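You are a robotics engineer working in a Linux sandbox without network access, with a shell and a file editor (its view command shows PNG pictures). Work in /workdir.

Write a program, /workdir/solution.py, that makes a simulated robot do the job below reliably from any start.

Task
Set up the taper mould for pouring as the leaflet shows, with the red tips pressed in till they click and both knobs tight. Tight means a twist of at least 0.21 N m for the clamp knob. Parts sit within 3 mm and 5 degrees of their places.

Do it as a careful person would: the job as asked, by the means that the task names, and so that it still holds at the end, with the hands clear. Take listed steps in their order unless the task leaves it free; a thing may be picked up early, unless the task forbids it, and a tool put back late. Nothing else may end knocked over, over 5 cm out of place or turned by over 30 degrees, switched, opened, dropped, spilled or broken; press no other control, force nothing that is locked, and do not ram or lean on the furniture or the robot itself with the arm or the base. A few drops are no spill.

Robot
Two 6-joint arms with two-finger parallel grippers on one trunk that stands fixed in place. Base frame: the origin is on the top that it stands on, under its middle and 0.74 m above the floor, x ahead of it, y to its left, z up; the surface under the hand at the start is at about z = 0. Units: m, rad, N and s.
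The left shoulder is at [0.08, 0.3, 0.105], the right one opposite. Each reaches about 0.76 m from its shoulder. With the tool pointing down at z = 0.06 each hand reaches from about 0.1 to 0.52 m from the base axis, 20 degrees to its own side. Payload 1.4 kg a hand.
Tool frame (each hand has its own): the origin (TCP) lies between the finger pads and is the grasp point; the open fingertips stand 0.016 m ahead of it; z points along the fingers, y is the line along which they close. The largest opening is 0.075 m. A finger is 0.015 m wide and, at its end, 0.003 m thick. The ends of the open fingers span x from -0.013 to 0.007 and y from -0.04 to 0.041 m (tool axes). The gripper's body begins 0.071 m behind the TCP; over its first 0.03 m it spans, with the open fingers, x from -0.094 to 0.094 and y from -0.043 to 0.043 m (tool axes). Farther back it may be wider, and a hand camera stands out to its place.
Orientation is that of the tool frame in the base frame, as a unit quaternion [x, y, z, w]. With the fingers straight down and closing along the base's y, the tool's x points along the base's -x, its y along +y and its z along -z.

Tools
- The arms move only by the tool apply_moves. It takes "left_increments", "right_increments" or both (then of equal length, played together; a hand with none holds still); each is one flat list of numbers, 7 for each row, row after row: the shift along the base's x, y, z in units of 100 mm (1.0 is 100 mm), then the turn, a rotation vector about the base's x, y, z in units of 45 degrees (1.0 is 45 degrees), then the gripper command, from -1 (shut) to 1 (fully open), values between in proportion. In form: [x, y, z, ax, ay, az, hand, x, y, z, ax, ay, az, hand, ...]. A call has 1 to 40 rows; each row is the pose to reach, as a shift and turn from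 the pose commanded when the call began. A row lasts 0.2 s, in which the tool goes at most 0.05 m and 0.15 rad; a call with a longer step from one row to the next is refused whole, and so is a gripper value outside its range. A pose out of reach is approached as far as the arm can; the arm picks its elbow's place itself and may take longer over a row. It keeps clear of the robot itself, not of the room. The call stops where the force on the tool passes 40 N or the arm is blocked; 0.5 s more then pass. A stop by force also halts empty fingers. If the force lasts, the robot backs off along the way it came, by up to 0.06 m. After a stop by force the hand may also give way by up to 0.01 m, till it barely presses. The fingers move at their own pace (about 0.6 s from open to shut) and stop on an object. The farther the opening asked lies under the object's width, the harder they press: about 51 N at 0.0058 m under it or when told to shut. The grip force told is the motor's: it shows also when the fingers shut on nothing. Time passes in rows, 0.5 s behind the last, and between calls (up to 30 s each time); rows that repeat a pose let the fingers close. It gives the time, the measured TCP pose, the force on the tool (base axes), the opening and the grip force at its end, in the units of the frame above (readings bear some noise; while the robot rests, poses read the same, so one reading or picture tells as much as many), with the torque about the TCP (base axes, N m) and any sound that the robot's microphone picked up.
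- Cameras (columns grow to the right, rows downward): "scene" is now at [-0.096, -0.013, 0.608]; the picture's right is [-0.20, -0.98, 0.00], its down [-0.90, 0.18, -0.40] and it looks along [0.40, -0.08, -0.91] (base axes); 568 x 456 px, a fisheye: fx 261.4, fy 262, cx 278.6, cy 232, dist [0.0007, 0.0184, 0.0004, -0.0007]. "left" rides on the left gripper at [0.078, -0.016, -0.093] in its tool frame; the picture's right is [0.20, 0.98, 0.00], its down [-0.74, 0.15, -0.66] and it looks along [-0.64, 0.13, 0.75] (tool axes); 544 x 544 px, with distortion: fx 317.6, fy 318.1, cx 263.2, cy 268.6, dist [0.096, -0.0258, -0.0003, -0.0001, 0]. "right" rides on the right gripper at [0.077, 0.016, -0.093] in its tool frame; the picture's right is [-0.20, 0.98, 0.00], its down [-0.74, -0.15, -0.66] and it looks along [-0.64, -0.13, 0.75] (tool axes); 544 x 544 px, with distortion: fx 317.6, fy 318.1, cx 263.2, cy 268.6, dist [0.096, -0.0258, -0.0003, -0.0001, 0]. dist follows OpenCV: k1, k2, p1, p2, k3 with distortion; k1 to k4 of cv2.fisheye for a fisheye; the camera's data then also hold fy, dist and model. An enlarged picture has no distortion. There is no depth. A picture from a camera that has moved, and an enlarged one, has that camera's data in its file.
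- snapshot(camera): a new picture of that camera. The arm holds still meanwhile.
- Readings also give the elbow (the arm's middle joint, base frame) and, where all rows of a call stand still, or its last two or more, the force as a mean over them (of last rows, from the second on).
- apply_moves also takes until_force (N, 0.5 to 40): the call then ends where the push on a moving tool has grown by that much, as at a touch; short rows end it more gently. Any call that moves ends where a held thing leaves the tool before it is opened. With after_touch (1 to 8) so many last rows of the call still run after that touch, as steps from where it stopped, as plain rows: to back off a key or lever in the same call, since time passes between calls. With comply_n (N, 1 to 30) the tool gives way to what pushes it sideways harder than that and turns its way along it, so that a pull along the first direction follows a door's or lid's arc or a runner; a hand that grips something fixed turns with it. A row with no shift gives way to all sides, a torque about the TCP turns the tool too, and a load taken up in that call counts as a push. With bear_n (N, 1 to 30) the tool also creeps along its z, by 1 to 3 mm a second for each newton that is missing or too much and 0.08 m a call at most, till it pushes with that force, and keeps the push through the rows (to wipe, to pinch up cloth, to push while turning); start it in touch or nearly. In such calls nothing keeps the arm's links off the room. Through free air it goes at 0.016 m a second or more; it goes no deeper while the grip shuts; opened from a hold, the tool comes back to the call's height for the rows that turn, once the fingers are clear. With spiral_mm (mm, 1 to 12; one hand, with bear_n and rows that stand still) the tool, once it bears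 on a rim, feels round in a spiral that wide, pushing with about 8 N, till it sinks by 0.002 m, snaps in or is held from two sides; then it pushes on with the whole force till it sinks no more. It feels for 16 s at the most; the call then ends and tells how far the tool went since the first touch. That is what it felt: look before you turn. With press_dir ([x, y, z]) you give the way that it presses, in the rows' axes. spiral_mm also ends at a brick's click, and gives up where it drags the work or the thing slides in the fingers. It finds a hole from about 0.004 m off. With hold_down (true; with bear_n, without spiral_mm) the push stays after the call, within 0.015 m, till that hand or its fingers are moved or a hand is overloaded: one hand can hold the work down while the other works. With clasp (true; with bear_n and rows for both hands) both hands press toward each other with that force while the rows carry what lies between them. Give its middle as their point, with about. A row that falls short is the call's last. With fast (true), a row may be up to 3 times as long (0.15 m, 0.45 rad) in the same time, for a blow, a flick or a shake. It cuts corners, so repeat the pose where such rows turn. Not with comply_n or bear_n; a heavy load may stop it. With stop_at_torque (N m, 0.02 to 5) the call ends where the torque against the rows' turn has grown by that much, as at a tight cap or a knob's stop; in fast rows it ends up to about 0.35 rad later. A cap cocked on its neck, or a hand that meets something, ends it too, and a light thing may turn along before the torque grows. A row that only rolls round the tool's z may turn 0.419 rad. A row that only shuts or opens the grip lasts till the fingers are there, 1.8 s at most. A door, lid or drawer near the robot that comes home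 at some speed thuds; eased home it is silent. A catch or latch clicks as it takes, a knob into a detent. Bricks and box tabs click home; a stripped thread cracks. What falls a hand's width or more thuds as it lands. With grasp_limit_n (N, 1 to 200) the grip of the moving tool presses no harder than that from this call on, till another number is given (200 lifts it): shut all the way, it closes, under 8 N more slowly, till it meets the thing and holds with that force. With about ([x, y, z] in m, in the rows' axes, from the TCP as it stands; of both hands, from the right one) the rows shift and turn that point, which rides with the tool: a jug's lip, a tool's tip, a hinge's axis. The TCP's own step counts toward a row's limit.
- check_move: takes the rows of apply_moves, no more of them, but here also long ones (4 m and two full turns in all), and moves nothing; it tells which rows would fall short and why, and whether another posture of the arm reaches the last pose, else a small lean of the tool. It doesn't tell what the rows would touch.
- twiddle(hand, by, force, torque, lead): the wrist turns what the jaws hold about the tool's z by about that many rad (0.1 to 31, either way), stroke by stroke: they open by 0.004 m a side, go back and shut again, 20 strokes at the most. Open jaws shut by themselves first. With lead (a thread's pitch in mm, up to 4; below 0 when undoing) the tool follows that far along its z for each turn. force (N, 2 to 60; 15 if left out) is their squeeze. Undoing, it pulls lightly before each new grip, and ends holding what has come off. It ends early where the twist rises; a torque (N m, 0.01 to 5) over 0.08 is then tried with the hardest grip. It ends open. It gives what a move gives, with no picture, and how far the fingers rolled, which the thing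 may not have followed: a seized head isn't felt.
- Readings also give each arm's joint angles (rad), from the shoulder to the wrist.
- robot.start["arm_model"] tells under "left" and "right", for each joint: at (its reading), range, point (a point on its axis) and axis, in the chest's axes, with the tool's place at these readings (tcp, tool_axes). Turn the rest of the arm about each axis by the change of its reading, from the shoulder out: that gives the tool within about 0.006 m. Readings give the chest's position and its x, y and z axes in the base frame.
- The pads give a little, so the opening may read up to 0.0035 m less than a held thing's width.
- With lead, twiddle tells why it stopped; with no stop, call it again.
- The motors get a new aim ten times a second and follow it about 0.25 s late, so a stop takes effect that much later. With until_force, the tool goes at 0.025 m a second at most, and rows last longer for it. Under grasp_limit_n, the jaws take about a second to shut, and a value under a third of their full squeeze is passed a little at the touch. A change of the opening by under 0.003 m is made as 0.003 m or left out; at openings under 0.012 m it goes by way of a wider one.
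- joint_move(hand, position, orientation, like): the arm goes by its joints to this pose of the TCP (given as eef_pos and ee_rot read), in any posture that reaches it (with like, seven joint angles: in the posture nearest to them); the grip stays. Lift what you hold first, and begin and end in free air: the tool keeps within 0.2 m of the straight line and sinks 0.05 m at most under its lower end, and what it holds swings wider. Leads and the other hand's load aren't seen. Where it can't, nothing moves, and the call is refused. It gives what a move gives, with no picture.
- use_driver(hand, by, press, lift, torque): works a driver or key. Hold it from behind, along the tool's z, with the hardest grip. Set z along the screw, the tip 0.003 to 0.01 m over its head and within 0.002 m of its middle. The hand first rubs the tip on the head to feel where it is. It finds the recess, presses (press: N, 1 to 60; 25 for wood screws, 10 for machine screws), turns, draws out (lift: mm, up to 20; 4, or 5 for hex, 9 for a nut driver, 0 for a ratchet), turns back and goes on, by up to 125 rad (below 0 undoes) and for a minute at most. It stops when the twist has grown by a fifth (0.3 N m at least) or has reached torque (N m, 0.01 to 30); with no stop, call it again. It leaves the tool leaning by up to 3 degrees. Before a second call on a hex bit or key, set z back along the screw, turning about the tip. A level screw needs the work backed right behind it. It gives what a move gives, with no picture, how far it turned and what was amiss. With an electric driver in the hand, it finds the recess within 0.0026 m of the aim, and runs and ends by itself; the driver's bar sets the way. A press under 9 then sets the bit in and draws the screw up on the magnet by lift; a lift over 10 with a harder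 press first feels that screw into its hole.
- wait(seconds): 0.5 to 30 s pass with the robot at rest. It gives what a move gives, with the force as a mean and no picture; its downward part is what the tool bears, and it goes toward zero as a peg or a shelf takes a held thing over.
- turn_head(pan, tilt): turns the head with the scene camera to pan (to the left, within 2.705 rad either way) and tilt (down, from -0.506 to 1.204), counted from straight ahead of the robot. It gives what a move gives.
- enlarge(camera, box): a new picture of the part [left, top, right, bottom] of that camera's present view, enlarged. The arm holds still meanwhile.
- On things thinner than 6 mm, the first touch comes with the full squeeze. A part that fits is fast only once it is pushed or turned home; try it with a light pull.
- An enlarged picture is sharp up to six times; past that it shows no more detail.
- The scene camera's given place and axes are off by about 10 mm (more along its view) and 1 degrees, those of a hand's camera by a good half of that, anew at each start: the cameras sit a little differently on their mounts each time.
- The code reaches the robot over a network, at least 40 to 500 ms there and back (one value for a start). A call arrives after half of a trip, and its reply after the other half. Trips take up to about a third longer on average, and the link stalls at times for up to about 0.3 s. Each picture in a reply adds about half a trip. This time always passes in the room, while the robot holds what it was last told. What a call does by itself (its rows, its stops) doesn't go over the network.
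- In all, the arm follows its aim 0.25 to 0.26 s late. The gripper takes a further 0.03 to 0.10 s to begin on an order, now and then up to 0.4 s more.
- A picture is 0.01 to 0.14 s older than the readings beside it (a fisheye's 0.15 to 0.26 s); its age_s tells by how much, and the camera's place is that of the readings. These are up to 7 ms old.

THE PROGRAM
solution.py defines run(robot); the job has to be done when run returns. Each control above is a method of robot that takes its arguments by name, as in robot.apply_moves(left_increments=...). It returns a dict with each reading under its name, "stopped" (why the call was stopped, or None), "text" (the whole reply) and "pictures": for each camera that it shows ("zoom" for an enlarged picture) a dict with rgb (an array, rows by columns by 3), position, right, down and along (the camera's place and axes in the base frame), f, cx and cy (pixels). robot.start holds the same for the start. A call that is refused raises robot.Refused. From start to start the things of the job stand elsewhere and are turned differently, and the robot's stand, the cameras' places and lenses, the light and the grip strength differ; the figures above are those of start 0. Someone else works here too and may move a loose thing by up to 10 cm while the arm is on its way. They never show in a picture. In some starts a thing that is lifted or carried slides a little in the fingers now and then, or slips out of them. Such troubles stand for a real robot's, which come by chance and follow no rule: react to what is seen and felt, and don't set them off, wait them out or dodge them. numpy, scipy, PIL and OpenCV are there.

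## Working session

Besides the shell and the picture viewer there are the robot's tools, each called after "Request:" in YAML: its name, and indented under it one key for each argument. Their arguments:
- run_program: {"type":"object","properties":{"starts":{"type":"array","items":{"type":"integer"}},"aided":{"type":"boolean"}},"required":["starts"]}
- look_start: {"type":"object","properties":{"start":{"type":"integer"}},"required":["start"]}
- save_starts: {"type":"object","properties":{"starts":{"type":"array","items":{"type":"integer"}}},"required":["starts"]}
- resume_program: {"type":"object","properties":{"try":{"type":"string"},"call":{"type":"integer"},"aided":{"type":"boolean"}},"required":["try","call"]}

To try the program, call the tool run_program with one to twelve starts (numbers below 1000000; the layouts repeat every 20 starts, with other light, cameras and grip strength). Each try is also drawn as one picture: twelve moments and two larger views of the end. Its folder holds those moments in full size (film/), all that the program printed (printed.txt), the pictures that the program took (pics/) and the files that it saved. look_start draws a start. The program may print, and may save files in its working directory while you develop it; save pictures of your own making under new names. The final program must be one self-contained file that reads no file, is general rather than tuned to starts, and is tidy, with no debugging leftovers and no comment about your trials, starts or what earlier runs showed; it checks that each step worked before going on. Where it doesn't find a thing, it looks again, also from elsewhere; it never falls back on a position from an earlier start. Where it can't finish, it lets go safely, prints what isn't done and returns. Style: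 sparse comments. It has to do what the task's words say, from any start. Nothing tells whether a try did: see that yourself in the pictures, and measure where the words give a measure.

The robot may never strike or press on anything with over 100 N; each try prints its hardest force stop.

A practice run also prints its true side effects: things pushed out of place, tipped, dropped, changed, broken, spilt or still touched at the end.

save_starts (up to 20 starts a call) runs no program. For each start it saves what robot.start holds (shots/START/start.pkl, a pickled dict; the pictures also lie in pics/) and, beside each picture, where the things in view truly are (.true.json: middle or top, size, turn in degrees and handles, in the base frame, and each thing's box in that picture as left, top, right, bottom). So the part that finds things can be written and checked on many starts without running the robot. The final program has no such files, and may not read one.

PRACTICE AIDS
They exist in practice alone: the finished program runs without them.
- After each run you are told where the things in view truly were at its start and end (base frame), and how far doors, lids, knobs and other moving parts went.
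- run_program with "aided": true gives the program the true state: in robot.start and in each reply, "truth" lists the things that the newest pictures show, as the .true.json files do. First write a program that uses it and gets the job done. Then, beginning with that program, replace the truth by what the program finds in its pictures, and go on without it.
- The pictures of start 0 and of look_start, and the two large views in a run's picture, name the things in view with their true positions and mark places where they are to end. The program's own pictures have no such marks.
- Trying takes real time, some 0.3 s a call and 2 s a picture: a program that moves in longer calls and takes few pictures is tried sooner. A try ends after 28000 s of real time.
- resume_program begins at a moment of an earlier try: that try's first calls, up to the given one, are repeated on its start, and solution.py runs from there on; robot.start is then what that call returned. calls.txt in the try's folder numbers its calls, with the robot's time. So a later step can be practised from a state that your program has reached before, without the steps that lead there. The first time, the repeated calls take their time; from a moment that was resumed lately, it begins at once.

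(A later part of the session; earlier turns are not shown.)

```bash
cd /workdir && cat src/3_vision* src/4_arm*
```

```text
# ---------------------------------------------------------------- fitting edge models to pictures

class View:
    """An enlarged picture and the camera that took it."""

    def __init__(self, picture, camera):
        self.rgb, self.camera = np.asarray(picture["rgb"]), camera
        self.nominal, self.c = picture["f"], np.array([picture["cx"], picture["cy"]])
        self.size = np.array(self.rgb.shape[1::-1])
        self.soft = cv2.GaussianBlur(self.rgb.astype(np.float32), (0, 0), 0.8)
        small = cv2.pyrDown(self.soft)
        level = cv2.GaussianBlur(small, (0, 0), 2) + 14
        self.slopes = [cv2.Sobel(small, -1, 1 - k, k) / 4 / level for k in (0, 1)]

    @property
    def f(self):
        return self.nominal * (1 + self.camera.lens)

    def pixel(self, P):
        return self.c + self.f * P[..., :2] / np.maximum(P[..., 2:], 0.005)

    def inside(self, uv, border=3):
        return ((uv > border) & (uv < self.size - 1 - border)).all(-1)

    def sample(self, uv, image=None):
        uv = uv.astype(np.float32)
        return cv2.remap(self.soft if image is None else image, uv[..., 0], uv[..., 1], cv2.INTER_LINEAR,
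                         borderMode=cv2.BORDER_REPLICATE)

    def project(self, M, x, edges):
        """Pixels and inward normals of edges, how they shift with x (pose and lens), and pixels per metre."""
        M = M @ step(x)
        P = at(M, edges["point"])
        depth = np.maximum(P[:, 2:], 0.005)
        p, scale = P[:, :2] / depth, self.f * (1 + x[6]) / depth
        along, inward = ((d[:, :2] - p * d[:, 2:]) for d in (edges[k] @ M[:3, :3].T for k in ("along", "inward")))
        normal = unit(along[:, ::-1] * [1, -1])
        normal *= np.where((normal * inward).sum(1) < 0, -1, 1)[:, None]
        g = (np.c_[normal, -(normal * p).sum(1)] * scale) @ M[:3, :3]
        J = np.c_[g, np.cross(edges["point"], g), self.f * (normal * p).sum(1)]
        return self.c + scale * depth * p, normal, J, scale[:, 0]

    def nearest_edges(self, uv, normal, cue, reach):
        """Offset to the likeliest edge along each normal, and its strength."""
        s = np.arange(-2 * reach - 4, 2 * reach + 5) / 2
        line, side = uv[:, None] + s[None, :, None] * normal[:, None], normal[:, None, ::-1] * [1.2, -1.2]
        colour = (self.sample(line) + self.sample(line + side) + self.sample(line - side)) / 3
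        level = ndimage.uniform_filter1d(colour, 21, axis=1, mode="nearest")[:, 4:-4] + 14
        slope, s = (colour[:, 6:-2] - colour[:, 2:-6]) / level, s[5:-5]
        e = np.where(cue[:, None] == ANY, length(slope), np.einsum("nsk,nk->ns", slope, CUES[cue]))
        mid = e[:, 1:-1]
        peak = (mid >= e[:, :-2]) & (mid > e[:, 2:]) & (mid > 0.03)
        n, k = np.arange(len(uv)), (peak * np.minimum(mid, 0.5) * np.exp(-(s / reach) ** 2)).argmax(1)
        a, b, c = e[n, k], e[n, k + 1], e[n, k + 2]
        return s[k] + 0.25 * np.clip((c - a) / np.maximum(2 * b - a - c, 1e-9), -1, 1), b * peak[n, k]

    def responses(self, keys, blur):
        """For each cue and direction, the strongest such edge near each pixel of the halved picture."""
        maps, size = [], 2 * round(blur / 2) + 1
        for cue, k in zip(*np.divmod(keys, 12)):
            slope = self.slopes[0] * math.cos(k * math.pi / 6) + self.slopes[1] * math.sin(k * math.pi / 6)
            e = np.clip(length(slope) * 0.7 if cue == ANY else slope @ CUES[cue], 0.04, 0.3) - 0.04
            maps.append(np.pad(cv2.blur(cv2.dilate(e, np.ones((size, size))), (size, size)), 1))
        return np.array(maps) / 0.26

    def guesses(self, M, C, edges, rng):
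        """A few likely values of x, from a cloud of tries that narrows round by round."""
        edges = edges[rng.permutation(len(edges))[:110]]
        _, normal, J, _ = self.project(M, np.zeros(7), edges)
        L = np.linalg.cholesky(C)
        spread = np.percentile(length(J @ L), 80)
        if spread < 2:
            return [np.zeros(7)]
        turn = np.rint(np.arctan2(normal[:, 1], normal[:, 0]) * 6 / math.pi).astype(int) % 12
        keys, which = np.unique(edges["cue"] * 12 + turn, return_inverse=True)
        Z, blur = 1.3 * rng.normal(size=(2000, 7)), spread / 2
        shape = np.linalg.inv(np.linalg.cholesky((J @ L).T @ (J @ L) / len(J) + blur ** 2 * np.eye(7)))
        while True:
            X = Z @ L.T
            R = M[:3, :3] @ Rotation.from_rotvec(X[:, 3:6]).as_matrix()
            uv = self.pixel(edges["point"] @ R.transpose(0, 2, 1) + at(M, X[:, :3])[:, None])
            maps = self.responses(keys, max(blur, 2))
            u, v = (np.clip(uv[..., k] / 2 + 1.5, 0, maps.shape[2 - k] - 1).astype(int) for k in (0, 1))
            score = maps[which, v, u] @ edges["weight"] / edges["weight"].sum() - 0.003 * (Z * Z).sum(1)
            Z = Z[np.argsort(-score)[:80]]
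            if blur < 2.5:
                break
            Z = np.vstack([Z, np.repeat(Z, 12, 0) + 0.7 * blur * rng.normal(size=(960, 7)) @ shape])
            blur /= 2
        found = [np.zeros(7)]
        for x in Z @ L.T:
            if len(found) < 4 and all(np.abs(J @ (x - other)).max() > 4 for other in found):
                found.append(x)
        return found

    def track(self, M, x, C, edges, reaches):
        """Refines x. Also gives the share of the edges found, and the fit as rows A with A x = z."""
        prior = linalg.block_diag(np.linalg.inv(C), 1.0)
        for reach in reaches:
            uv, normal, J, scale = self.project(M, x, edges)
            blur = np.hypot(0.45, 0.13 * MM * scale)
            reach = round(reach * max(1, np.median(blur)))
            d, strength = self.nearest_edges(uv, normal, edges["cue"], reach)
            trust = edges["weight"] * np.minimum(strength / 0.2, 1) * self.inside(uv)
            J = np.c_[J, 0.7 * blur]
            d, y = d + J[:, :7] @ x, np.r_[x, 0]
            for _ in range(3):
                w = trust / (1 + ((d - J @ y) / (0.4 * reach)) ** 2) ** 2
                w = w / blur ** 2 / (1 + w.sum() / 40)
                y = np.linalg.solve(prior + J.T @ (J * w[:, None]), J.T @ (w * d))
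            x = y[:7]
        hits = (np.abs(d - J @ y) < np.hypot(0.8, 0.4 * MM * scale)) & (strength > 0.06) & self.inside(uv)
        info, pull = J.T @ (J * w[:, None]), J.T @ (w * d)
        share = info[:7, 7] / (info[7, 7] + 1)
        values, vectors = np.linalg.eigh(info[:7, :7] - np.outer(share, info[7, :7]))
        roots = np.sqrt(np.maximum(values, 1e-6))
        return (x, np.average(hits, weights=edges["weight"]), roots[:, None] * vectors.T,
                vectors.T @ (pull[:7] - share * pull[7]) / roots)


# ---------------------------------------------------------------- what is known, and how well

def doubt(*sd):
    """Doubt about a pose, as the root of its covariance, from three shifts (mm) and three turns (degrees)."""
    return np.diag(np.multiply(sd, np.repeat([MM, DEG], 3)))


def spread(shift, turn, lift=None, tilt=None):
    """The same for a thing that stands; lift and tilt default to shift and turn."""
    lift, tilt = shift if lift is None else lift, turn if tilt is None else tilt
    return doubt(shift, shift, lift, tilt, tilt, turn)


class Belief:
    """One Gaussian over the errors of all arms, cameras and parts."""

    def __init__(self):
        self.P, self.owners = np.zeros((0, 0)), []

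    def add(self, owner, sd):
        n = len(self.P)
        self.P = linalg.block_diag(self.P, np.diag(np.square(sd)))
        self.owners.append(owner)
        return np.arange(n, len(self.P))

    def fade(self, slots, keep, C):
        self.P[slots] *= keep
        self.P[:, slots] *= keep
        self.P[np.ix_(slots, slots)] += C

    def surprise(self, H, miss, R):
        return miss @ np.linalg.solve(H @ self.P @ H.T + R, miss)

    def update(self, measure, R):
        """Iterated Kalman step; measure() gives the Jacobian and the miss for the present state."""
        total = np.zeros(len(self.P))
        for _ in range(3):
            H, miss = measure()
            gain = np.linalg.solve(H @ self.P @ H.T + R, H @ self.P).T
            dx = gain @ (miss + H @ total) - total
            total += dx
            for owner in self.owners:
                owner.nudge(dx[owner.slots])
        P = self.P - gain @ (H @ self.P)
        self.P = (P + P.T) / 2


class Frame:
    """Something rigid whose pose T in its parent's frame is uncertain."""

    def __init__(self, belief, T, sd, parent=None):
        self.belief, self.T, self.parent = belief, T, parent
        self.slots = belief.add(self, sd)

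    def world(self):
        return self.parent.world() @ self.T if self.parent else self.T

    def motion(self):
        """How the errors move it, as a twist in the base frame."""
        J = self.parent.motion() if self.parent else np.zeros((6, len(self.belief.P)))
        J[:, self.slots[:6]] += adjoint(self.world())
        return J

    def against(self, other):
        """How the errors move it against another frame, in its own axes."""
        return adjoint(inv(self.world())) @ (self.motion() - (other.motion() if other else 0))

    def nudge(self, dx):
        self.T = self.T @ step(dx)

    def loosen(self, A):
        self.belief.fade(self.slots[:6], 1, A @ A.T)

    def attach(self, parent):
        T, F = self.world(), np.eye(len(self.belief.P))
        F[self.slots] = self.against(parent)
        self.belief.P = F @ self.belief.P @ F.T
        self.parent, self.T = parent, inv(parent.world()) @ T if parent else T

    def constrain(self, residual, sd):
        """Takes in that residual(T) is about zero."""
        def measure():
            H, miss = np.zeros((len(sd), len(self.belief.P))), -residual(self.T)
            H[:, self.slots] = np.transpose([residual(self.T @ step(1e-6 * e)) + miss for e in np.eye(6)]) / 1e-6
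            return H, miss

        self.belief.update(measure, np.diag(np.square(sd)))


class Body(Frame):
    def __init__(self, belief, kind):
        super().__init__(belief, pose(), np.zeros(6))
        self.kind, self.known, self.seated, self.failures = kind, False, False, 0

    def put(self, T, A, parent=None):
        self.T, self.parent, self.known = T, parent, True
        self.belief.fade(self.slots, 0, A @ A.T)

    def found(self):
        return self.known and (not isinstance(self.parent, Body) or self.parent.found())

    def middle(self):
        return at(self.world(), (self.kind.low + self.kind.high) / 2)

    def corners(self):
        return at(self.world(), list(itertools.product(*zip(self.kind.low, self.kind.high))))


def camera_pose(picture):
    u, _, vt = np.linalg.svd(np.array([picture[k] for k in ("right", "down", "along")], float).T)
    return pose(picture["position"], u @ vt)


class Camera(Frame):
    def __init__(self, belief, name, picture, arm=None):
        T = inv(arm.sent) @ camera_pose(picture) if arm else camera_pose(picture)
        super().__init__(belief, T, np.r_[np.diag(spread(5, 0.6, 9) if arm else spread(9, 1, 15)), 0.004], arm)
        self.name, self.lens, self.size = name, 0.0, np.array(np.shape(picture["rgb"])[1::-1])
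        self.f, self.c, self.k = picture["f"], np.array([picture["cx"], picture["cy"]]), picture["dist"][:2]
        self.fisheye = picture.get("model") == "fisheye"

    def nudge(self, dx):
        super().nudge(dx)
        self.lens += dx[6]

    def pixel(self, points, T=None):
        """Where points lie in the plain, distorted picture."""
        P = at(inv(self.world() if T is None else T), points)
        a = np.minimum(np.arctan2(length(P[..., :2]), P[..., 2]), 1.3 if self.fisheye else 0.95)
        r = a if self.fisheye else np.tan(a)
        return self.c + self.f * unit(P[..., :2]) * (r * (1 + self.k[0] * r ** 2 + self.k[1] * r ** 4))[..., None]

    def box(self, points, border):
        """The square of the plain picture that takes in the points."""
        uv = np.clip(self.pixel(points), 0, self.size)
        side = np.clip(np.ptp(uv, axis=0).max() + 2 * border, self.size[0] / (6 if self.fisheye else 3), self.size.min())
        corner = np.clip((uv.min(0) + uv.max(0) - side) / 2, 0, self.size - side)
        return [int(v) for v in (*corner, *(corner + side))]


# ---------------------------------------------------------------- the arms

STIFFNESS = np.array([80, 80, 80, 10, 10, 10.0])
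FRICTION = np.array([0.3, 0.45, 0.5, 0.33, 0.42, 0.4]) * DEG
PLAY = np.array([0.14, 0.02, 0.01, 0.03, 0.055, 0.06]) * DEG
# How a joint's true angle differs from its reading: always, by torque, by angle, and from place to place.
ERRORS = np.array([[0] * 6, [0, 0.02, 0, 0.45, 0.3, 0], [0] * 6, [0] * 6]) * DEG
ERROR_SIZES = np.array([[1.4, 1.1, 1.1, 2.2, 1.7, 1.8], [0, 0.03, 0.04, 0.45, 0.5, 0.1],
                        [0.1, 0.1, 0.1, 0.4, 0.2, 0.1], [0.07, 0.07, 0.07, 0.12, 0.14, 0.1]]) * DEG
USUAL = np.array([0, 0, 1.8, 1, 1.57, 0])


class Trouble(Exception):
    """A step that did not work."""


def between(A, B, shift, turn=0.1):
    """Evenly spaced poses after A, up to B."""
    d, w = B[:3, 3] - A[:3, 3], rotvec(B[:3, :3] @ A[:3, :3].T)
    n = int(max(length(d) / shift, length(w) / turn)) + 1
    return [pose(A[:3, 3] + d * k / n, rot(w * k / n) @ A[:3, :3]) for k in range(1, n + 1)]


class Arm(Linkage):
    """One arm as it truly is. Postures are true joint angles; its orders allow for errors, friction and load."""

    def __init__(self, robot, belief, hand):
        super().__init__(hand)
        self.robot, self.belief, self.hand, self.ideal, self.errors = robot, belief, hand, Linkage(hand), ERRORS.copy()
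        self.slots = belief.add(self, np.r_[ERROR_SIZES.ravel(), 0.35 * DEG, 0.6 * DEG, 1.3 * MM])
        self.nudge(np.r_[np.zeros(25), -0.6 * DEG, -1.4 * MM])
        self.lag = np.stack([np.zeros(6), FRICTION], 1)
        self.lag_doubt = np.tile(np.diag([0.2 * DEG, 0.12 * DEG]) ** 2, (6, 1, 1))
        self.way, self.q, self.opening = np.zeros(6), None, WIDEST
        self.held, self.thrust, self.calibrated = None, 0.0, False
        self.read(robot.start)
        self.sent = self.tcp
        self.camera = Camera(belief, hand, robot.start["pictures"][hand], self)

    def read(self, reply):
        self.reply, self.gap = reply, reply[self.hand + "_finger_gap"]
        self.tcp = pose(reply[self.hand + "_eef_pos"], Rotation.from_quat(reply[self.hand + "_ee_rot"]).as_matrix())
        q = np.array(reply[self.hand + "_joint angles"])[[0, 1, 3, 4, 5, 6]]
        finer = self.ideal.ik(self.tcp)
        if finer is not None and np.abs(finer - q).max() < DEG:
            q = (q + 2 * finer) / 3
        keep = 1.0 if self.q is None else math.exp(-np.abs(q - self.q).max() / 0.6)
        self.errors[3] *= keep
        self.belief.fade(self.slots[18:24], keep, np.diag((1 - keep ** 2) * ERROR_SIZES[3] ** 2 + (0.03 * DEG) ** 2))
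        self.q, self.causes = q, self.causes_at(q)

    def nudge(self, dx):
        """The joints' errors, then the tilt of the mount and the length of the upper arm."""
        self.errors += dx[:24].reshape(4, 6)
        self.mount[:3, :3] = rot(np.r_[dx[24:26], 0]) @ self.mount[:3, :3]
        self.upper += dx[26]
        self.low, self.high = LOW + self.errors[0] + 0.01, HIGH + self.errors[0] - 0.01

    def burden(self, q, thrust=0.0):
        """Joint torques from the held part's weight and from what it is pressed on."""
        weight, point = (self.held.kind.weight, self.held.T[:3, 3]) if self.held else (0, PAD)
        return self.leverage(q, point) * (thrust - weight)

    def causes_at(self, q):
        return np.array([np.ones(6), self.own_weight(q) + self.burden(q), q - USUAL, np.ones(6)])

    def error(self, causes):
        return (self.errors * causes).sum(0) - PLAY * self.way

    def posture(self):
        return self.q + self.error(self.causes)

    def world(self):
        return self.fk(self.posture())

    def motion(self):
        _, points, axes = self.chain(self.posture())
        joints, tilts = np.c_[np.cross(points, axes), axes].T, adjoint(pose(points[0]))[:, 3:5]
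        J = np.zeros((6, len(self.belief.P)))
        J[:, self.slots] = np.c_[np.tile(joints, 4) * self.causes.ravel(), tilts, np.r_[unit(points[2] - points[1]), 0, 0, 0]]
        return J

    def hull(self):
        return self.balls(self.posture(), self.gap)

    def holds(self):
        return self.held is not None and self.gap > self.held.kind.width - 8 * MM

    def play(self, A):
        """Doubt about the held part, given in the tool's axes at the pads."""
        return adjoint(inv(self.held.T) @ pose(PAD)) @ A

    def twist(self):
        return self.reply[self.hand + "_moment"][2]

    def rows(self, poses, opening):
        rows = [np.r_[10 * (T[:3, 3] - self.sent[:3, 3]), rotvec(T[:3, :3] @ self.sent[:3, :3].T) * 4 / math.pi,
                      2 * opening / WIDEST - 1] for T in poses]
        return {self.hand + "_increments": np.ravel(rows).tolist()}

    def send(self, poses, **options):
        """Plays the poses as rows; tells whether they all ran."""
        poses = [T for A, B in zip([self.sent] + poses, poses) for T in between(A, B, 0.049, 0.147)]
        while poses:
            batch = list(itertools.takewhile(lambda T: apart(T, self.sent)[1] < 2.9, poses[:40]))
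            self.read(self.robot.apply_moves(**self.rows(batch, self.opening), **options))
            self.sent, poses = batch[-1], poses[len(batch):]
            if self.reply["stopped"] or "out of reach" in self.reply["text"]:
                note("STOPPED", self.hand, sounds(self.reply))  # dev
                self.settle()
                return False
        return True

    def settle(self):
        """Makes the pose that the arm has reached its commanded one."""
        self.sent, self.way, self.thrust = self.tcp, np.zeros(6), 0.0
        if not self.reply["stopped"]:
            place = [self.reply[self.hand + name] for name in ("_eef_pos", "_ee_rot")]
            self.read(self.robot.joint_move(hand=self.hand, position=list(place[0]), orientation=list(place[1])))

    def follow(self, postures, thrust=None, **options):
        """Goes through the postures, a row for each. In contact it presses down with thrust; else it learns its lag."""
        orders, before, last = [], self.q, self.posture()
        for q in postures:
            self.thrust += np.clip((thrust or 0) - self.thrust, -8, 8)
            self.way, sag = np.clip(self.way + (q - last) / (0.12 * DEG), -1, 1), self.burden(q, self.thrust) / STIFFNESS
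            order = q - self.error(self.causes_at(q - self.errors[0])) - sag + self.lag[:, 0] + self.way * self.lag[:, 1]
            orders.append(np.clip(order, LOW + 0.002, HIGH - 0.002))
            last = q
        if not self.send(list(self.ideal.fk(np.array(orders))), **options):
            return False
        if thrust is None:
            self.learn_lag(orders[-1] - self.q + sag, np.abs(self.q - before))
        return True

    def learn_lag(self, lag, moved):
        far = min(moved.max() / 0.5, 1)
        self.lag[:, 0] *= 1 - 0.4 * far
        self.lag_doubt += np.diag([(0.03 + 0.12 * far) * DEG, 0.01 * DEG]) ** 2
        for j in np.flatnonzero((moved > 0.2 * DEG) & (np.abs(self.way) > 0.9)):
            h, P = np.array([1, self.way[j]]), self.lag_doubt[j]
            gain = P @ h / (h @ P @ h + (0.15 * DEG) ** 2)
            self.lag[j] += gain * np.clip(lag[j] - h @ self.lag[j], -DEG, DEG)
            self.lag_doubt[j] -= np.outer(gain, h @ P)

    def reach(self, T):
        q = self.ik(T)
        if q is None:
            raise Trouble("a pose is out of reach")
        return q

    def line(self, *goals, pace=0.012, thrust=None):
        """Straight moves of the tool through the poses."""
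        poses = [T for A, B in zip((self.world(),) + goals, goals) for T in between(A, B, pace)]
        return self.follow([self.reach(T) for T in poses + poses[-1:] * (2 if thrust else 0)], thrust)

    def back_off(self, distance):
        """Draws the open hand straight back, as far as the arm can."""
        postures = (self.ik(T, 0.01) for T in between(self.world(), backed(self.world(), distance), 0.006))
        self.follow([self.posture(), *itertools.takewhile(lambda q: q is not None, postures)])

    def open_to(self, opening):
        self.opening = min(opening, WIDEST)
        return self.send([self.sent])

    def grip(self, force):
        self.opening = 0.0
        return self.send([self.sent] * 2, grasp_limit_n=force)

    def relax(self):
        self.way = np.zeros(6)
        return self.follow([self.posture()] * (1 + int(self.thrust / 8)), 0)

    def heard(self, *sounds):
        return any(sound in line for line in self.reply["text"].splitlines() if "heard" in line for sound in sounds)
```

```bash
cd /workdir && cat src/5_room*
```

```text
# ---------------------------------------------------------------- the room: what is where, and ways through it

CLEAR = 0.025
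FLOOR = linalg.block_diag(spread(0.12, 0.08), 1e-4) ** 2
NUDGED = spread(4, 2, 0.1, 0.1)


class Room:
    def __init__(self, robot):
        self.robot, self.rng, self.belief = robot, np.random.default_rng(0), Belief()
        self.arms = [Arm(robot, self.belief, hand) for hand in SIDE]
        self.scene = Camera(self.belief, "scene", robot.start["pictures"]["scene"])
        self.head = camera_pose(robot.start["pictures"]["scene"])
        self.stand, self.walls = robot_shape(), Shape()
        self.shoulders, self.barred = Shape().drum(60, 0, 160, 88, -300).drum(60, 0, 160, 88, 300), {arm: [] for arm in self.arms}
        self.parts = {kind: [Body(self.belief, kind) for _ in range(kind.count)] for kind in KINDS}
        self.base = self.parts[BASE][0]
        for holder, (kind, pitch, lean) in HOLDERS.items():
            for k, body in enumerate(self.parts[kind]):
                body.put(flat((k - 2) * pitch, 0, kind.stand), spread(0.3, 0.1, 0.1, lean), self.parts[holder][0])

    def bodies(self):
        return [body for group in self.parts.values() for body in group if body.found()]

    def family(self, body):
        return [body] + [kin for child in self.bodies() if child.parent is body for kin in self.family(child)]

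    def other(self, arm):
        return self.arms[1 - self.arms.index(arm)]

    # -------- looking

    def turn_head(self, pan, tilt):
        self.robot.turn_head(pan=pan, tilt=tilt)
        head = camera_pose(self.robot.snapshot(camera="scene")["pictures"]["scene"])
        self.scene.T, self.head = head @ inv(self.head) @ self.scene.T, head
        self.scene.loosen(spread(3, 0.4))

    def look(self, camera, points, border=12):
        box = camera.box(np.reshape(points, (-1, 3)), border)
        return View(self.robot.enlarge(camera=camera.name, box=box)["pictures"]["zoom"], camera)

    def behind_arms(self, P, camera):
        eye, hidden = camera.world()[:3, 3], np.zeros(len(P), bool)
        rays, far = unit(P - eye), length(P - eye)
        for arm in self.arms:
            centres = arm.hull() - eye
            radii = RADII + (1 * MM if camera is arm.camera else 4 * MM if arm.calibrated else 12 * MM)
            centres, radii = (a[length(centres) > radii + 0.025] for a in (centres, radii))
            along = rays @ centres.T
            hidden |= (((centres ** 2).sum(1) - along ** 2 < radii ** 2) & (along > 0) & (along < far[:, None])).any(1)
        return hidden

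    def visible(self, view, body, x):
        """The edges of a body and what it carries that the view shows, were the body moved by x."""
        T, camera, family = body.world(), view.camera.world(), self.family(body)
        eye = at(inv(T @ step(x)), camera[:3, 3])
        places, edges = [inv(T) @ kin.world() for kin in family], []
        for kin, place in zip(family, places):
            own = kin.kind.shape.outline(at(inv(place), eye))
            own["point"] = at(place, own["point"])
            own["along"], own["inward"] = own["along"] @ place[:3, :3].T, own["inward"] @ place[:3, :3].T
            for other, its in zip(family, places):
                if other is not kin:
                    own = own[other.kind.shape.distance(at(inv(its), own["point"])) > 1.5 * MM]
            edges.append(own)
        edges = np.concatenate(edges)
        for kin, place in zip(family, places):
            edges = edges[~kin.kind.shape.hides(at(inv(place), edges["point"]), at(inv(place), eye), -0.6 * MM)]
        whole, P = len(edges), at(T @ step(x), edges["point"])
        seen = view.inside(view.pixel(at(inv(camera), P))) & ~self.behind_arms(P, view.camera)
        for other in self.bodies():
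            if other not in family:
                back = inv(other.world())
                seen[seen] = ~other.kind.shape.hides(at(back, P[seen]), at(back, camera[:3, 3]), 0.5 * MM)
        return edges[seen], seen.sum() / max(whole, 1)

    def see(self, view, body, least=0.45, moved=np.zeros((6, 6))):
        """Fits a body to a view and takes that in. False where it isn't there, None where it is hidden.

        The body may have moved by about that much since it was last seen.
        """
        camera, lens = view.camera, np.eye(len(self.belief.P))[view.camera.slots[6]]
        M, H = inv(camera.world()) @ body.world(), np.vstack([body.against(camera), lens])
        loose = linalg.block_diag(moved @ moved.T, 0)
        C = H @ self.belief.P @ H.T + FLOOR + loose
        edges, shown = self.visible(view, body, np.zeros(6))
        if len(edges) < 14 or shown < 0.12:
            return None
        fits = [view.track(M, x, C, edges, (5, 3, 2)) for x in view.guesses(M, C, edges, self.rng)]
        x = max(fits, key=lambda fit: fit[1] - 0.004 * fit[0] @ np.linalg.solve(C, fit[0]))[0]
        edges, shown = self.visible(view, body, x)
        if len(edges) < 14 or shown < 0.12:
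            return None
        x, share, A, z = view.track(M, x, C, edges, (3, 2, 2))
        R = np.eye(7) + A @ FLOOR @ A.T
        surprise = self.belief.surprise(A @ H, z, R + A @ loose @ A.T)
        trace(view, body, M, x, edges, shown, share, surprise, A, z)  # dev
        if share < least or surprise > 45:
            return False
        fitted, zoom = M @ step(x), camera.lens + x[6]

        def measure():
            off = np.r_[unstep(inv(fitted) @ inv(camera.world()) @ body.world()), camera.lens - zoom]
            return A @ np.vstack([body.against(camera), lens]), z - A @ (x + off)

        body.loosen(moved)
        self.belief.update(measure, R)
        return True

    def check(self, camera, body, moved=None, view=None):
        """Looks at a body; where it doesn't fit, allows for it to have moved."""
        view = view or self.look(camera, [kin.corners() for kin in self.family(body)])
        seen = self.see(view, body)
        return self.see(view, body, 0.55, moved) if seen is False and moved is not None else seen

    def calibrate(self, arm):
        """Looks at the base from several sides, which shows the errors of the arm and its camera."""
        base, arm.opening = self.base, WIDEST
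        self.park(self.other(arm))
        height = max(kin.middle()[2] for kin in self.family(base)) - 0.03
        postures = np.vstack([self.viewpoints(arm, at(base.world(), (x, 0, height)), (0.22, 0.28)) for x in (-0.08, 0, 0.08)])
        if not len(postures):
            raise Trouble("the base can't be looked at")
        uv = np.array([arm.camera.pixel(base.corners(), arm.fk(q) @ arm.camera.T) for q in postures])
        framed = -np.maximum(np.abs(uv - arm.camera.c) / arm.camera.c - 0.9, 0).sum((1, 2))
        score, fits = framed - 0.3 * length(postures - arm.posture()), 0
        novelty = np.full(len(postures), np.inf)
        for _ in range(9):
            q = postures[score.argmax()]
            self.travel(arm, q)
            if self.check(self.scene, base, spread(1, 0.5, 0.1, 0.1)) is False:
                raise Trouble("the base has moved")
            seen = self.see(self.look(arm.camera, base.corners()), base)
            fits, novelty = fits + bool(seen), np.minimum(novelty, length(postures - q))
            score = novelty + 0.15 * framed
            if fits == 6:
                break
        if fits < 4:
            raise Trouble("the base is not seen")
        arm.calibrated = True
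        note("calibrated", arm.hand, arm.errors[0] / DEG, arm.camera.T[:3, 3] / MM)  # dev
        state(self, [base])  # dev

    # -------- moving

    def clearance(self, arm, postures, gap, gripped=None):
        """For each posture and each ball of arm and load, how far it keeps from everything beyond its margin."""
        P, size = arm.balls(postures, gap), RADII + MARGINS + (0 if arm.calibrated else 12 * MM)
        hand, links = slice(0, len(RADII) - len(LINKS)), np.arange(len(RADII) - len(LINKS), len(RADII))
        if arm.held and not gripped:
            T = arm.fk(postures) @ arm.held.T
            P = np.concatenate([P, arm.held.kind.skin @ T[:, :3, :3].transpose(0, 2, 1) + T[:, None, :3, 3]], 1)
            size = np.r_[size, np.zeros(len(arm.held.kind.skin))]
        d = P[..., 2].copy()
        solids = [(pose(), self.stand, links[:3]), (pose(), self.walls, [])]
        solids += [(b.world(), b.kind.shape, FINGERS if b is gripped else []) for b in self.bodies() if b is not arm.held]
        for T, shape, exempt in solids:
            if shape.solids:
                low, high = shape.bounds()
                near = length(P - at(T, (low + high) / 2)) < length(high - low) / 2 + size + CLEAR
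                near[:, exempt] = False
                d[near] = np.minimum(d[near], shape.distance(at(inv(T), P[near])))
        other = self.other(arm).hull()
        for k in [] if gripped else [*range(0, 9, 2), *range(len(HAND), len(RADII))]:
            if length(P[:, 0] - other[k]).min() < 0.35:
                d = np.minimum(d, length(P - other[k]) - RADII[k])
        for k in links[:8]:
            d[:, hand] = np.minimum(d[:, hand], length(P[:, hand] - P[:, k, None]) - RADII[k])
        return d - size

    def risk(self, arm, postures):
        """How likely the robot is to bar each posture; it keeps its hands well away from its shoulders."""
        P = arm.ideal.balls(postures - arm.errors[0], 0.045)[:, :-len(LINKS)]
        depth = RADII[:-len(LINKS)] - self.shoulders.distance(P.reshape(-1, 3)).reshape(P.shape[:2])
        barred = ((postures < arm.low) | (postures > arm.high)).any(1)
        for q in self.barred[arm]:
            barred |= length(postures - q) < 0.12
        return np.where(barred, math.inf, ramp(depth.max(1), 0, 0.045))

    def allows(self, arm, postures):
        """Asks the robot about the risky ones, a little nearer to the shoulder, and remembers a no."""
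        for q in postures[self.risk(arm, postures) > 0]:
            self.park(self.other(arm))
            T = arm.ideal.fk(q - arm.errors[0])
            rows = arm.rows([shifted(T, 4 * MM * unit(arm.mount[:3, 3] - T[:3, 3]))], 0.047)
            if "no clear posture" in self.robot.check_move(**rows)["text"]:
                note("barred", arm.hand, q, self.risk(arm, q[None]))  # dev
                self.barred[arm].append(q)
                return False
        return True

    def rate(self, arm, routes):
        """For each route of postures: its cost, closely spaced postures, and the rows needed up to each."""
        paths = []
        for route in routes:
            route = np.array(route)
            sweep = length(np.diff(arm.balls(route, 0.0), axis=0)).max(1)
            marks = np.r_[0, np.cumsum(sweep + 0.05 * length(np.diff(route, axis=0)) + 1e-6)]
            s = np.linspace(0, 1, 8 + int(marks[-1] / 0.022))
            s = marks[-1] * (s - 0.1 * np.sin(2 * math.pi * s))
            paths.append(np.stack([np.interp(s, marks, angles) for angles in route.T], 1))
        room = self.clearance(arm, np.concatenate(paths), max(arm.gap, arm.opening)).min(1)
        rated = []
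        for path, c in zip(paths, np.split(room, np.cumsum([len(p) for p in paths]))):
            T = arm.fk(path)
            shift = length(np.diff(T[:, :3, 3], axis=0))
            turn = length(np.diff(T[:, :3, :3], axis=0).reshape(-1, 9)) / math.sqrt(2)
            sweep, tight = np.maximum(shift, 0.15 * turn), np.minimum(c[1:], c[:-1])
            rows = np.max([shift / 0.043, turn / 0.128, sweep / (0.008 + 1.4 * np.maximum(tight, 0))], 0)
            hit = max(min(c[0], c[-1], 2 * MM) - c.min(), 0)
            cost = rows.sum() + 300 * sweep @ (1 - ramp(tight, 0, CLEAR)) ** 2 + 2e4 * hit
            rated.append((cost, hit, path, np.r_[0, np.cumsum(rows)]))
        return rated

    def travel(self, arm, goal):
        """Moves to a posture round whatever is in the way, the slower the closer it comes."""
        start = arm.posture()
        ups = [[arm.raised(q, h) if h else q for h in (0, 0.035, 0.08, 0.16)] for q in (start, goal)]
        routes = [[start, a, (a + b) / 2, b, goal] for a in ups[0] for b in ups[1]]
        best = None
        for attempt in range(10):
            for route, rating in zip(routes, self.rate(arm, routes)):
                if best is None or rating[0] < best[0][0]:
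                    best = rating, route
            (cost, hit, path, rows), route = best
            if hit == 0 and (cost < rows[-1] + 14 or attempt > 2):
                break
            noise = self.rng.normal(size=(20, 3, 6)) * self.rng.choice([0.05, 0.15, 0.4], (20, 1, 1))
            noise[:, 1, 1] -= np.abs(noise[:, 1, 0])
            routes = [[start, *np.clip(route[1:4] + n * [[0.4], [1], [0.4]], arm.low + 0.05, arm.high - 0.05), goal]
                      for n in noise]
        note("travel", arm.hand, "tries", attempt, "cost %.0f rows %.0f hit %.1f" % (cost, rows[-1], hit / MM))  # dev
        if hit > 2 * MM:
            raise Trouble("there is no free way")
        ticks = np.linspace(0, rows[-1], int(rows[-1]) + 2)
        ticks = np.r_[ticks[1:-1], ticks[-1] - 0.3 * ticks[1], ticks[-1]]
        if not arm.follow(np.stack([np.interp(ticks, rows, angles) for angles in path.T], 1)):
            raise Trouble("the arm was stopped")
        if np.abs(arm.posture() - goal).max() > 4 * DEG:
            arm.settle()
            raise Trouble("the arm was held up")

    def park(self, arm, swing=0.0):
        goal = np.r_[swing, PARK[1:]]
        if np.abs(arm.posture() - goal).max() > 0.1:
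            self.travel(arm, goal)

    def free_spots(self, body):
        """Poses on the bare table with room round them, the nearest to the robot's middle first."""
        kind, spots = body.kind, []
        solids = [(b.world(), b.kind.shape) for b in self.bodies() if b is not body] + [(pose(), self.stand), (pose(), self.walls)]
        for x, y, yaw in itertools.product(np.arange(0.12, 0.46, 0.04), np.arange(-0.32, 0.33, 0.04),
                                           np.arange(0, 3.1, math.pi / 6) if kind.long else [0]):
            P = at(flat(x, y, 0, yaw), kind.skin)
            if P[:, 0].min() > 0.04 and all(shape.distance(at(inv(T), P)).min() > 0.022 for T, shape in solids):
                spots.append(flat(x, y, 0, yaw))
        return sorted(spots, key=lambda T: length(T[:2, 3] - [0.25, 0]))

    def viewpoints(self, arm, target, distances):
        """Postures in free air from which the hand's camera looks at a point."""
        postures = []
        for heading, lean, far in itertools.product(np.arange(24) * math.pi / 12, (-0.55, -0.3, 0, 0.25, 0.5), distances):
            camera = aim((0, 0, 0), heading, lean) @ arm.camera.T
            q = arm.ik(backed(pose(target, camera[:3, :3]), far) @ inv(arm.camera.T), 0.12)
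            postures += [] if q is None else [q]
        postures = np.reshape(postures, (-1, 6))
        if not len(postures):
            return postures
        return postures[(self.clearance(arm, postures, WIDEST).min(1) > 0.015) & (self.risk(arm, postures) == 0)]
```

```bash
cd /workdir && cat src/6_find*
```

```text
# ---------------------------------------------------------------- finding things on the table

CELL = 0.003
GRID = np.stack(np.meshgrid(np.arange(-0.15, 0.84, CELL), np.arange(-0.9, 1.05, CELL), indexing="ij"), -1)
CELLS = np.pad(GRID.reshape(-1, 2), ((0, 0), (0, 1)))


def colours(view):
    """How much each pixel looks like each of the colours in the job."""
    r, g, b = np.log(view.soft + 8).transpose(2, 0, 1)
    wood = ramp(r - b, 0.4, 0.55) * ramp(r - g, 0.1, 0.18) * ramp(r - g, 0.62, 0.52) * ramp(g - b, 1.1, 0.95)
    light = g - (np.percentile(g[wood > 0.5], 60) if wood.mean() > 0.03 else np.median(g))
    grey = ramp(r - b, 0.6, 0.4)
    return {"wood": wood * ramp(light, -0.9, -0.6),
            "red": ramp(r - g, 0.75, 1.1),
            "teal": ramp(g - r, 0.0, 0.15) * ramp(b - r, -0.1, 0.05) * ramp(light, 0.3, 0.0),
            "gold": np.maximum(ramp(g - b, 0.9, 1.25) * ramp(r - g, 0.65, 0.5), ramp(g - b, 0.35, 0.5) * ramp(r - g, 0.12, 0.06)),
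            "brown": ramp(r - g, 0.25, 0.42) * ramp(r - g, 1.0, 0.8) * ramp(light, -0.35, -0.7),
            "black": grey * ramp(light, -0.25, -0.55),
            "pale": grey * ramp(light, -0.6, -0.2),
            "white": grey * ramp(light, 0.1, 0.4)}


# The patch by which a kind is spotted: colour, height over its foot, half length and half width (mm).
PATCHES = {BASE: ("teal", 10, 170, 40), TIP: ("red", 14, 14, 14), BRACE: ("brown", 7, 165, 22),
           TUBE: ("black", 100, 8, 8), TROUGH: ("pale", 14, 165, 26), KNOB: ("black", 19, 15, 15),
           BRIDGE: ("gold", 10, 114, 8), PIN: ("white", 146, 7, 7)}


class Survey:
    """Views of the table, laid out as maps from above."""

    def __init__(self, room, views):
        self.room, self.views = room, []
        for view in views:
            T, coarse = view.camera.world(), np.mgrid[0:view.size[1]:6, 0:view.size[0]:6][::-1].transpose(1, 2, 0)
            rays = np.c_[(coarse.reshape(-1, 2) - view.c) / view.f, np.ones(coarse.size // 2)]
            hidden = room.behind_arms(at(T, unit(rays)), view.camera).reshape(coarse.shape[:2])
            free = cv2.resize(1 - hidden.astype(np.float32), tuple(int(n) for n in view.size))
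            self.views.append((view, inv(T), colours(view), free))

    def map(self, colour, height):
        total, weight = np.zeros(GRID.shape[:2], np.float32), 1e-3
        for view, back, maps, free in self.views:
            uv = view.pixel(at(back, CELLS + height * UP).reshape(*GRID.shape[:2], 3))
            seen = view.inside(uv) * view.sample(uv, free)
            total, weight = total + seen * view.sample(uv, cv2.blur(maps[colour], (3, 3))), weight + seen
        return total / weight

    def spots(self, kind, foot, offsets=(0.0,), count=4):
        """The likeliest places (x, y, yaw) of a part with its foot at that height, or of a row of them."""
        colour, height, long, wide = PATCHES[kind]
        image = self.map(colour, foot + height * MM)
        n = int((long + 30 + np.abs(offsets).max() / MM) * MM / CELL)
        x, y = np.mgrid[-n:n + 1, -n:n + 1] * CELL / MM
        scores, period = [], 2 * math.pi if abs(sum(offsets)) > MM else math.pi
        yaws = np.arange(0, period, 3 * DEG) if kind.long or np.any(offsets) else [0.0]
        for yaw in yaws:
            u, v = x * math.cos(yaw) + y * math.sin(yaw), y * math.cos(yaw) - x * math.sin(yaw)
            d = np.min([np.maximum(abs(u - o / MM) - long, abs(v) - wide) if kind.long else np.hypot(u - o / MM, v) - wide
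                        for o in offsets], 0)
            inner, band = ramp(d, 2, -1), (d > 7) & (d < 19)
            scores.append(cv2.filter2D(image, -1, inner / inner.sum() - band / band.sum()))
        best, which, found = np.max(scores, 0), np.argmax(scores, 0), []
        best[self.room.walls.distance(CELLS).reshape(best.shape) < 0.012] = 0
        for _ in range(count):
            cell = np.unravel_index(best.argmax(), best.shape)
            if best[cell] > 0.2:
                found.append((*GRID[cell], yaws[which[cell]]))
                note("spot", kind.name, GRID[cell].round(3), round(yaws[which[cell]] / DEG), round(best[cell], 2)) if OPT.get("spots") else 0  # dev
            P = at(inv(flat(*GRID[cell], 0, yaws[which[cell]])), CELLS)[:, :2]
            best[(length(P / [0.03 + 0.7 * long * MM, 0.036]) < 1).reshape(best.shape)] = 0
        return found

    def add_walls(self):
        """The walls that bound the table, and the top beside it with what lies there."""
        wood = cv2.morphologyEx((self.map("wood", 0) > 0.5).astype(np.uint8), cv2.MORPH_OPEN, np.ones((9, 9))) > 0
        wood &= GRID[..., 0] > 0.05
        if not wood.any():
            raise Trouble("the table is not seen")
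        (_, right), (back, left) = np.percentile(GRID[wood], (0.1, 99.9), axis=0) / MM
        self.room.walls.box(back, 1500, -1500, 1500, 0, 1500).box(-500, 1500, max(left, 395), 1500, 0, 1500)
        self.room.walls.box(170, back, -1500, right - 20, 0, 70).box(-500, back, -1500, right, -10, 0)
        note("walls", back, left, right)  # dev

    def add_leaflet(self):
        """Whatever large and pale stands on the table."""
        room, eye = self.room, self.room.scene.world()[:3, 3]
        pale = (self.map("pale", 0).ravel() > 0.5) & (room.walls.distance(CELLS) > 0.02) & (CELLS[:, 0] > 0.25)
        for body in room.bodies():
            back = inv(body.world())
            pale[pale] = ~body.kind.shape.hides(at(back, CELLS[pale]), at(back, eye), 5 * MM)
        pale = cv2.erode(pale.reshape(GRID.shape[:2]).astype(np.uint8), np.ones((3, 3)))
        count, labels, stats, _ = cv2.connectedComponentsWithStats(pale)
        for k in range(1, count):
            if stats[k, cv2.CC_STAT_AREA] > 0.015 / CELL ** 2:
                P = GRID[labels == k] / MM
                front = np.percentile(P[:, 0], 2)
                foot = P[P[:, 0] < front + 30, 1]
                for z in range(0, 300, 50):
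                    room.walls.box(front - 6 + 0.15 * z, front + 200, foot.min() - 8, foot.max() + 8, z, z + 50)
                note("leaflet", front, foot.min(), foot.max())  # dev


class Finder:
    def __init__(self, room):
        self.room = room

    def scan(self):
        square = np.array([(-1, -1, 0), (-1, 1, 0), (1, -1, 0), (1, 1, 0)]) * 0.21
        centres = itertools.product((0.1, 0.43), (-0.52, -0.16, 0.2, 0.6), (0,))
        return Survey(self.room, [self.room.look(self.room.scene, square + c, 0) for c in centres])

    def taken(self, body):
        """Whether it would lie inside something else."""
        middle = body.middle()[None]
        others = [other for other in self.room.bodies() if other not in self.room.family(body)]
        return self.room.stand.distance(middle)[0] < 0.012 or any(
            other.kind.shape.distance(at(inv(other.world()), middle))[0] < 4 * MM for other in others if other.kind is not REST)

    def try_spot(self, body, T, camera):
        """Looks closely at a spot, and keeps the body there if it fits."""
        room, kind, was = self.room, body.kind, (body.T, body.parent)
        body.put(T, spread(14, 2.5 if kind.long else 14 if kind.period else 0.1, 0.1, 0.1))
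        if not self.taken(body):
            view = room.look(camera, [kin.corners() for kin in room.family(body)])
            if room.see(view, body, 0.4 if kind is BLOCK else 0.55) and not self.taken(body):
                return True
        body.known, (body.T, body.parent) = False, was
        return False

    def places(self, survey, body):
        """Where a missing body may be, by the colour of its uppermost parts."""
        kind = body.kind
        load = [b for group in self.room.parts.values() for b in group if b.parent is body and b.known]
        tops = [b for b in load if b.kind.long]
        if kind in HOLDERS:
            spots = survey.spots(load[0].kind, load[0].kind.stand, [b.T[0, 3] for b in load]) if load else []
        elif tops:
            top = max(tops, key=lambda b: b.T[2, 3])
            spots = survey.spots(top.kind, kind.stand + top.T[2, 3])
        else:
            spots = survey.spots(kind, kind.stand, count=9 + kind.count)
        if kind is BASE:
            spots = [(x, y, yaw_of(body.T) + wrap(yaw - yaw_of(body.T), math.pi)) for x, y, yaw in spots]
        return [flat(x, y, kind.stand, yaw) for x, y, yaw in spots]

    def missing(self, kinds=(BASE, BLOCK, RACK) + ORDER):
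        return [body for kind in kinds for body in self.room.parts[kind] if not body.known]

    def find(self, survey, camera):
        for kind in (BASE, BLOCK, RACK, TROUGH, BRACE, BRIDGE, TIP, KNOB, TUBE, PIN):
            for body in self.missing([kind]):
                if body.T[:2, 3].any() or body.parent:
                    body.known = True
                    body.known = body.found() and not self.taken(body) and bool(self.room.check(camera, body, NUDGED))
            missing = self.missing([kind])
            for T in self.places(survey, missing[0]) if missing else []:
                if missing and self.try_spot(missing[0], T, camera):
                    missing.pop(0)
        brace, rest = self.room.parts[BRACE][0], self.room.parts[REST][0]
        if brace.known and not rest.known:
            rest.put(shifted(brace.T, -BRACE.stand * UP), spread(0, 0))

    def peer(self, target):
        """Searches round a point with the nearer hand's camera."""
        room = self.room
        arm = room.arms[int(target[1] < 0)]
        room.park(room.other(arm))
        if room.base.known and not arm.calibrated:
            room.calibrate(arm)
        postures = room.viewpoints(arm, target, (0.25, 0.32))
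        if len(postures) and not arm.held:
            steep = (arm.fk(postures) @ arm.camera.T)[:, 2, 2]
            room.travel(arm, postures[(steep + 0.1 * length(postures - arm.posture())).argmin()])
            picture = room.robot.enlarge(camera=arm.hand, box=[0, 0, *map(int, arm.camera.size)])["pictures"]["zoom"]
            self.find(Survey(room, [View(picture, arm.camera)]), arm.camera)

    def search(self, kinds):
        """Looks for whatever is missing till those kinds are found: from above, then with the hands' cameras."""
        room = self.room
        for swing in (0.0, 0.7, -0.7):
            if not self.missing(kinds):
                return
            for arm in room.arms:
                room.park(arm, swing)
            survey = self.scan()
            first = not room.walls.solids
            if first:
                survey.add_walls()
            self.find(survey, room.scene)
            if first:
                survey.add_leaflet()
        for x, y in ((0.1, 0.47), (0.1, -0.47), (0.42, 0.1), (0.2, 0.1), (0.2, -0.1), (0.42, -0.1), (0.35, 0.4), (0.35, -0.4)):
            if self.missing(kinds):
                self.peer(np.array([x, y, 0]))

    def review(self):
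        """Forgets what is no longer where it was."""
        room = self.room
        for body in room.bodies():
            if body.parent is None and room.check(room.scene, body, NUDGED) is False:
                body.known = False
```

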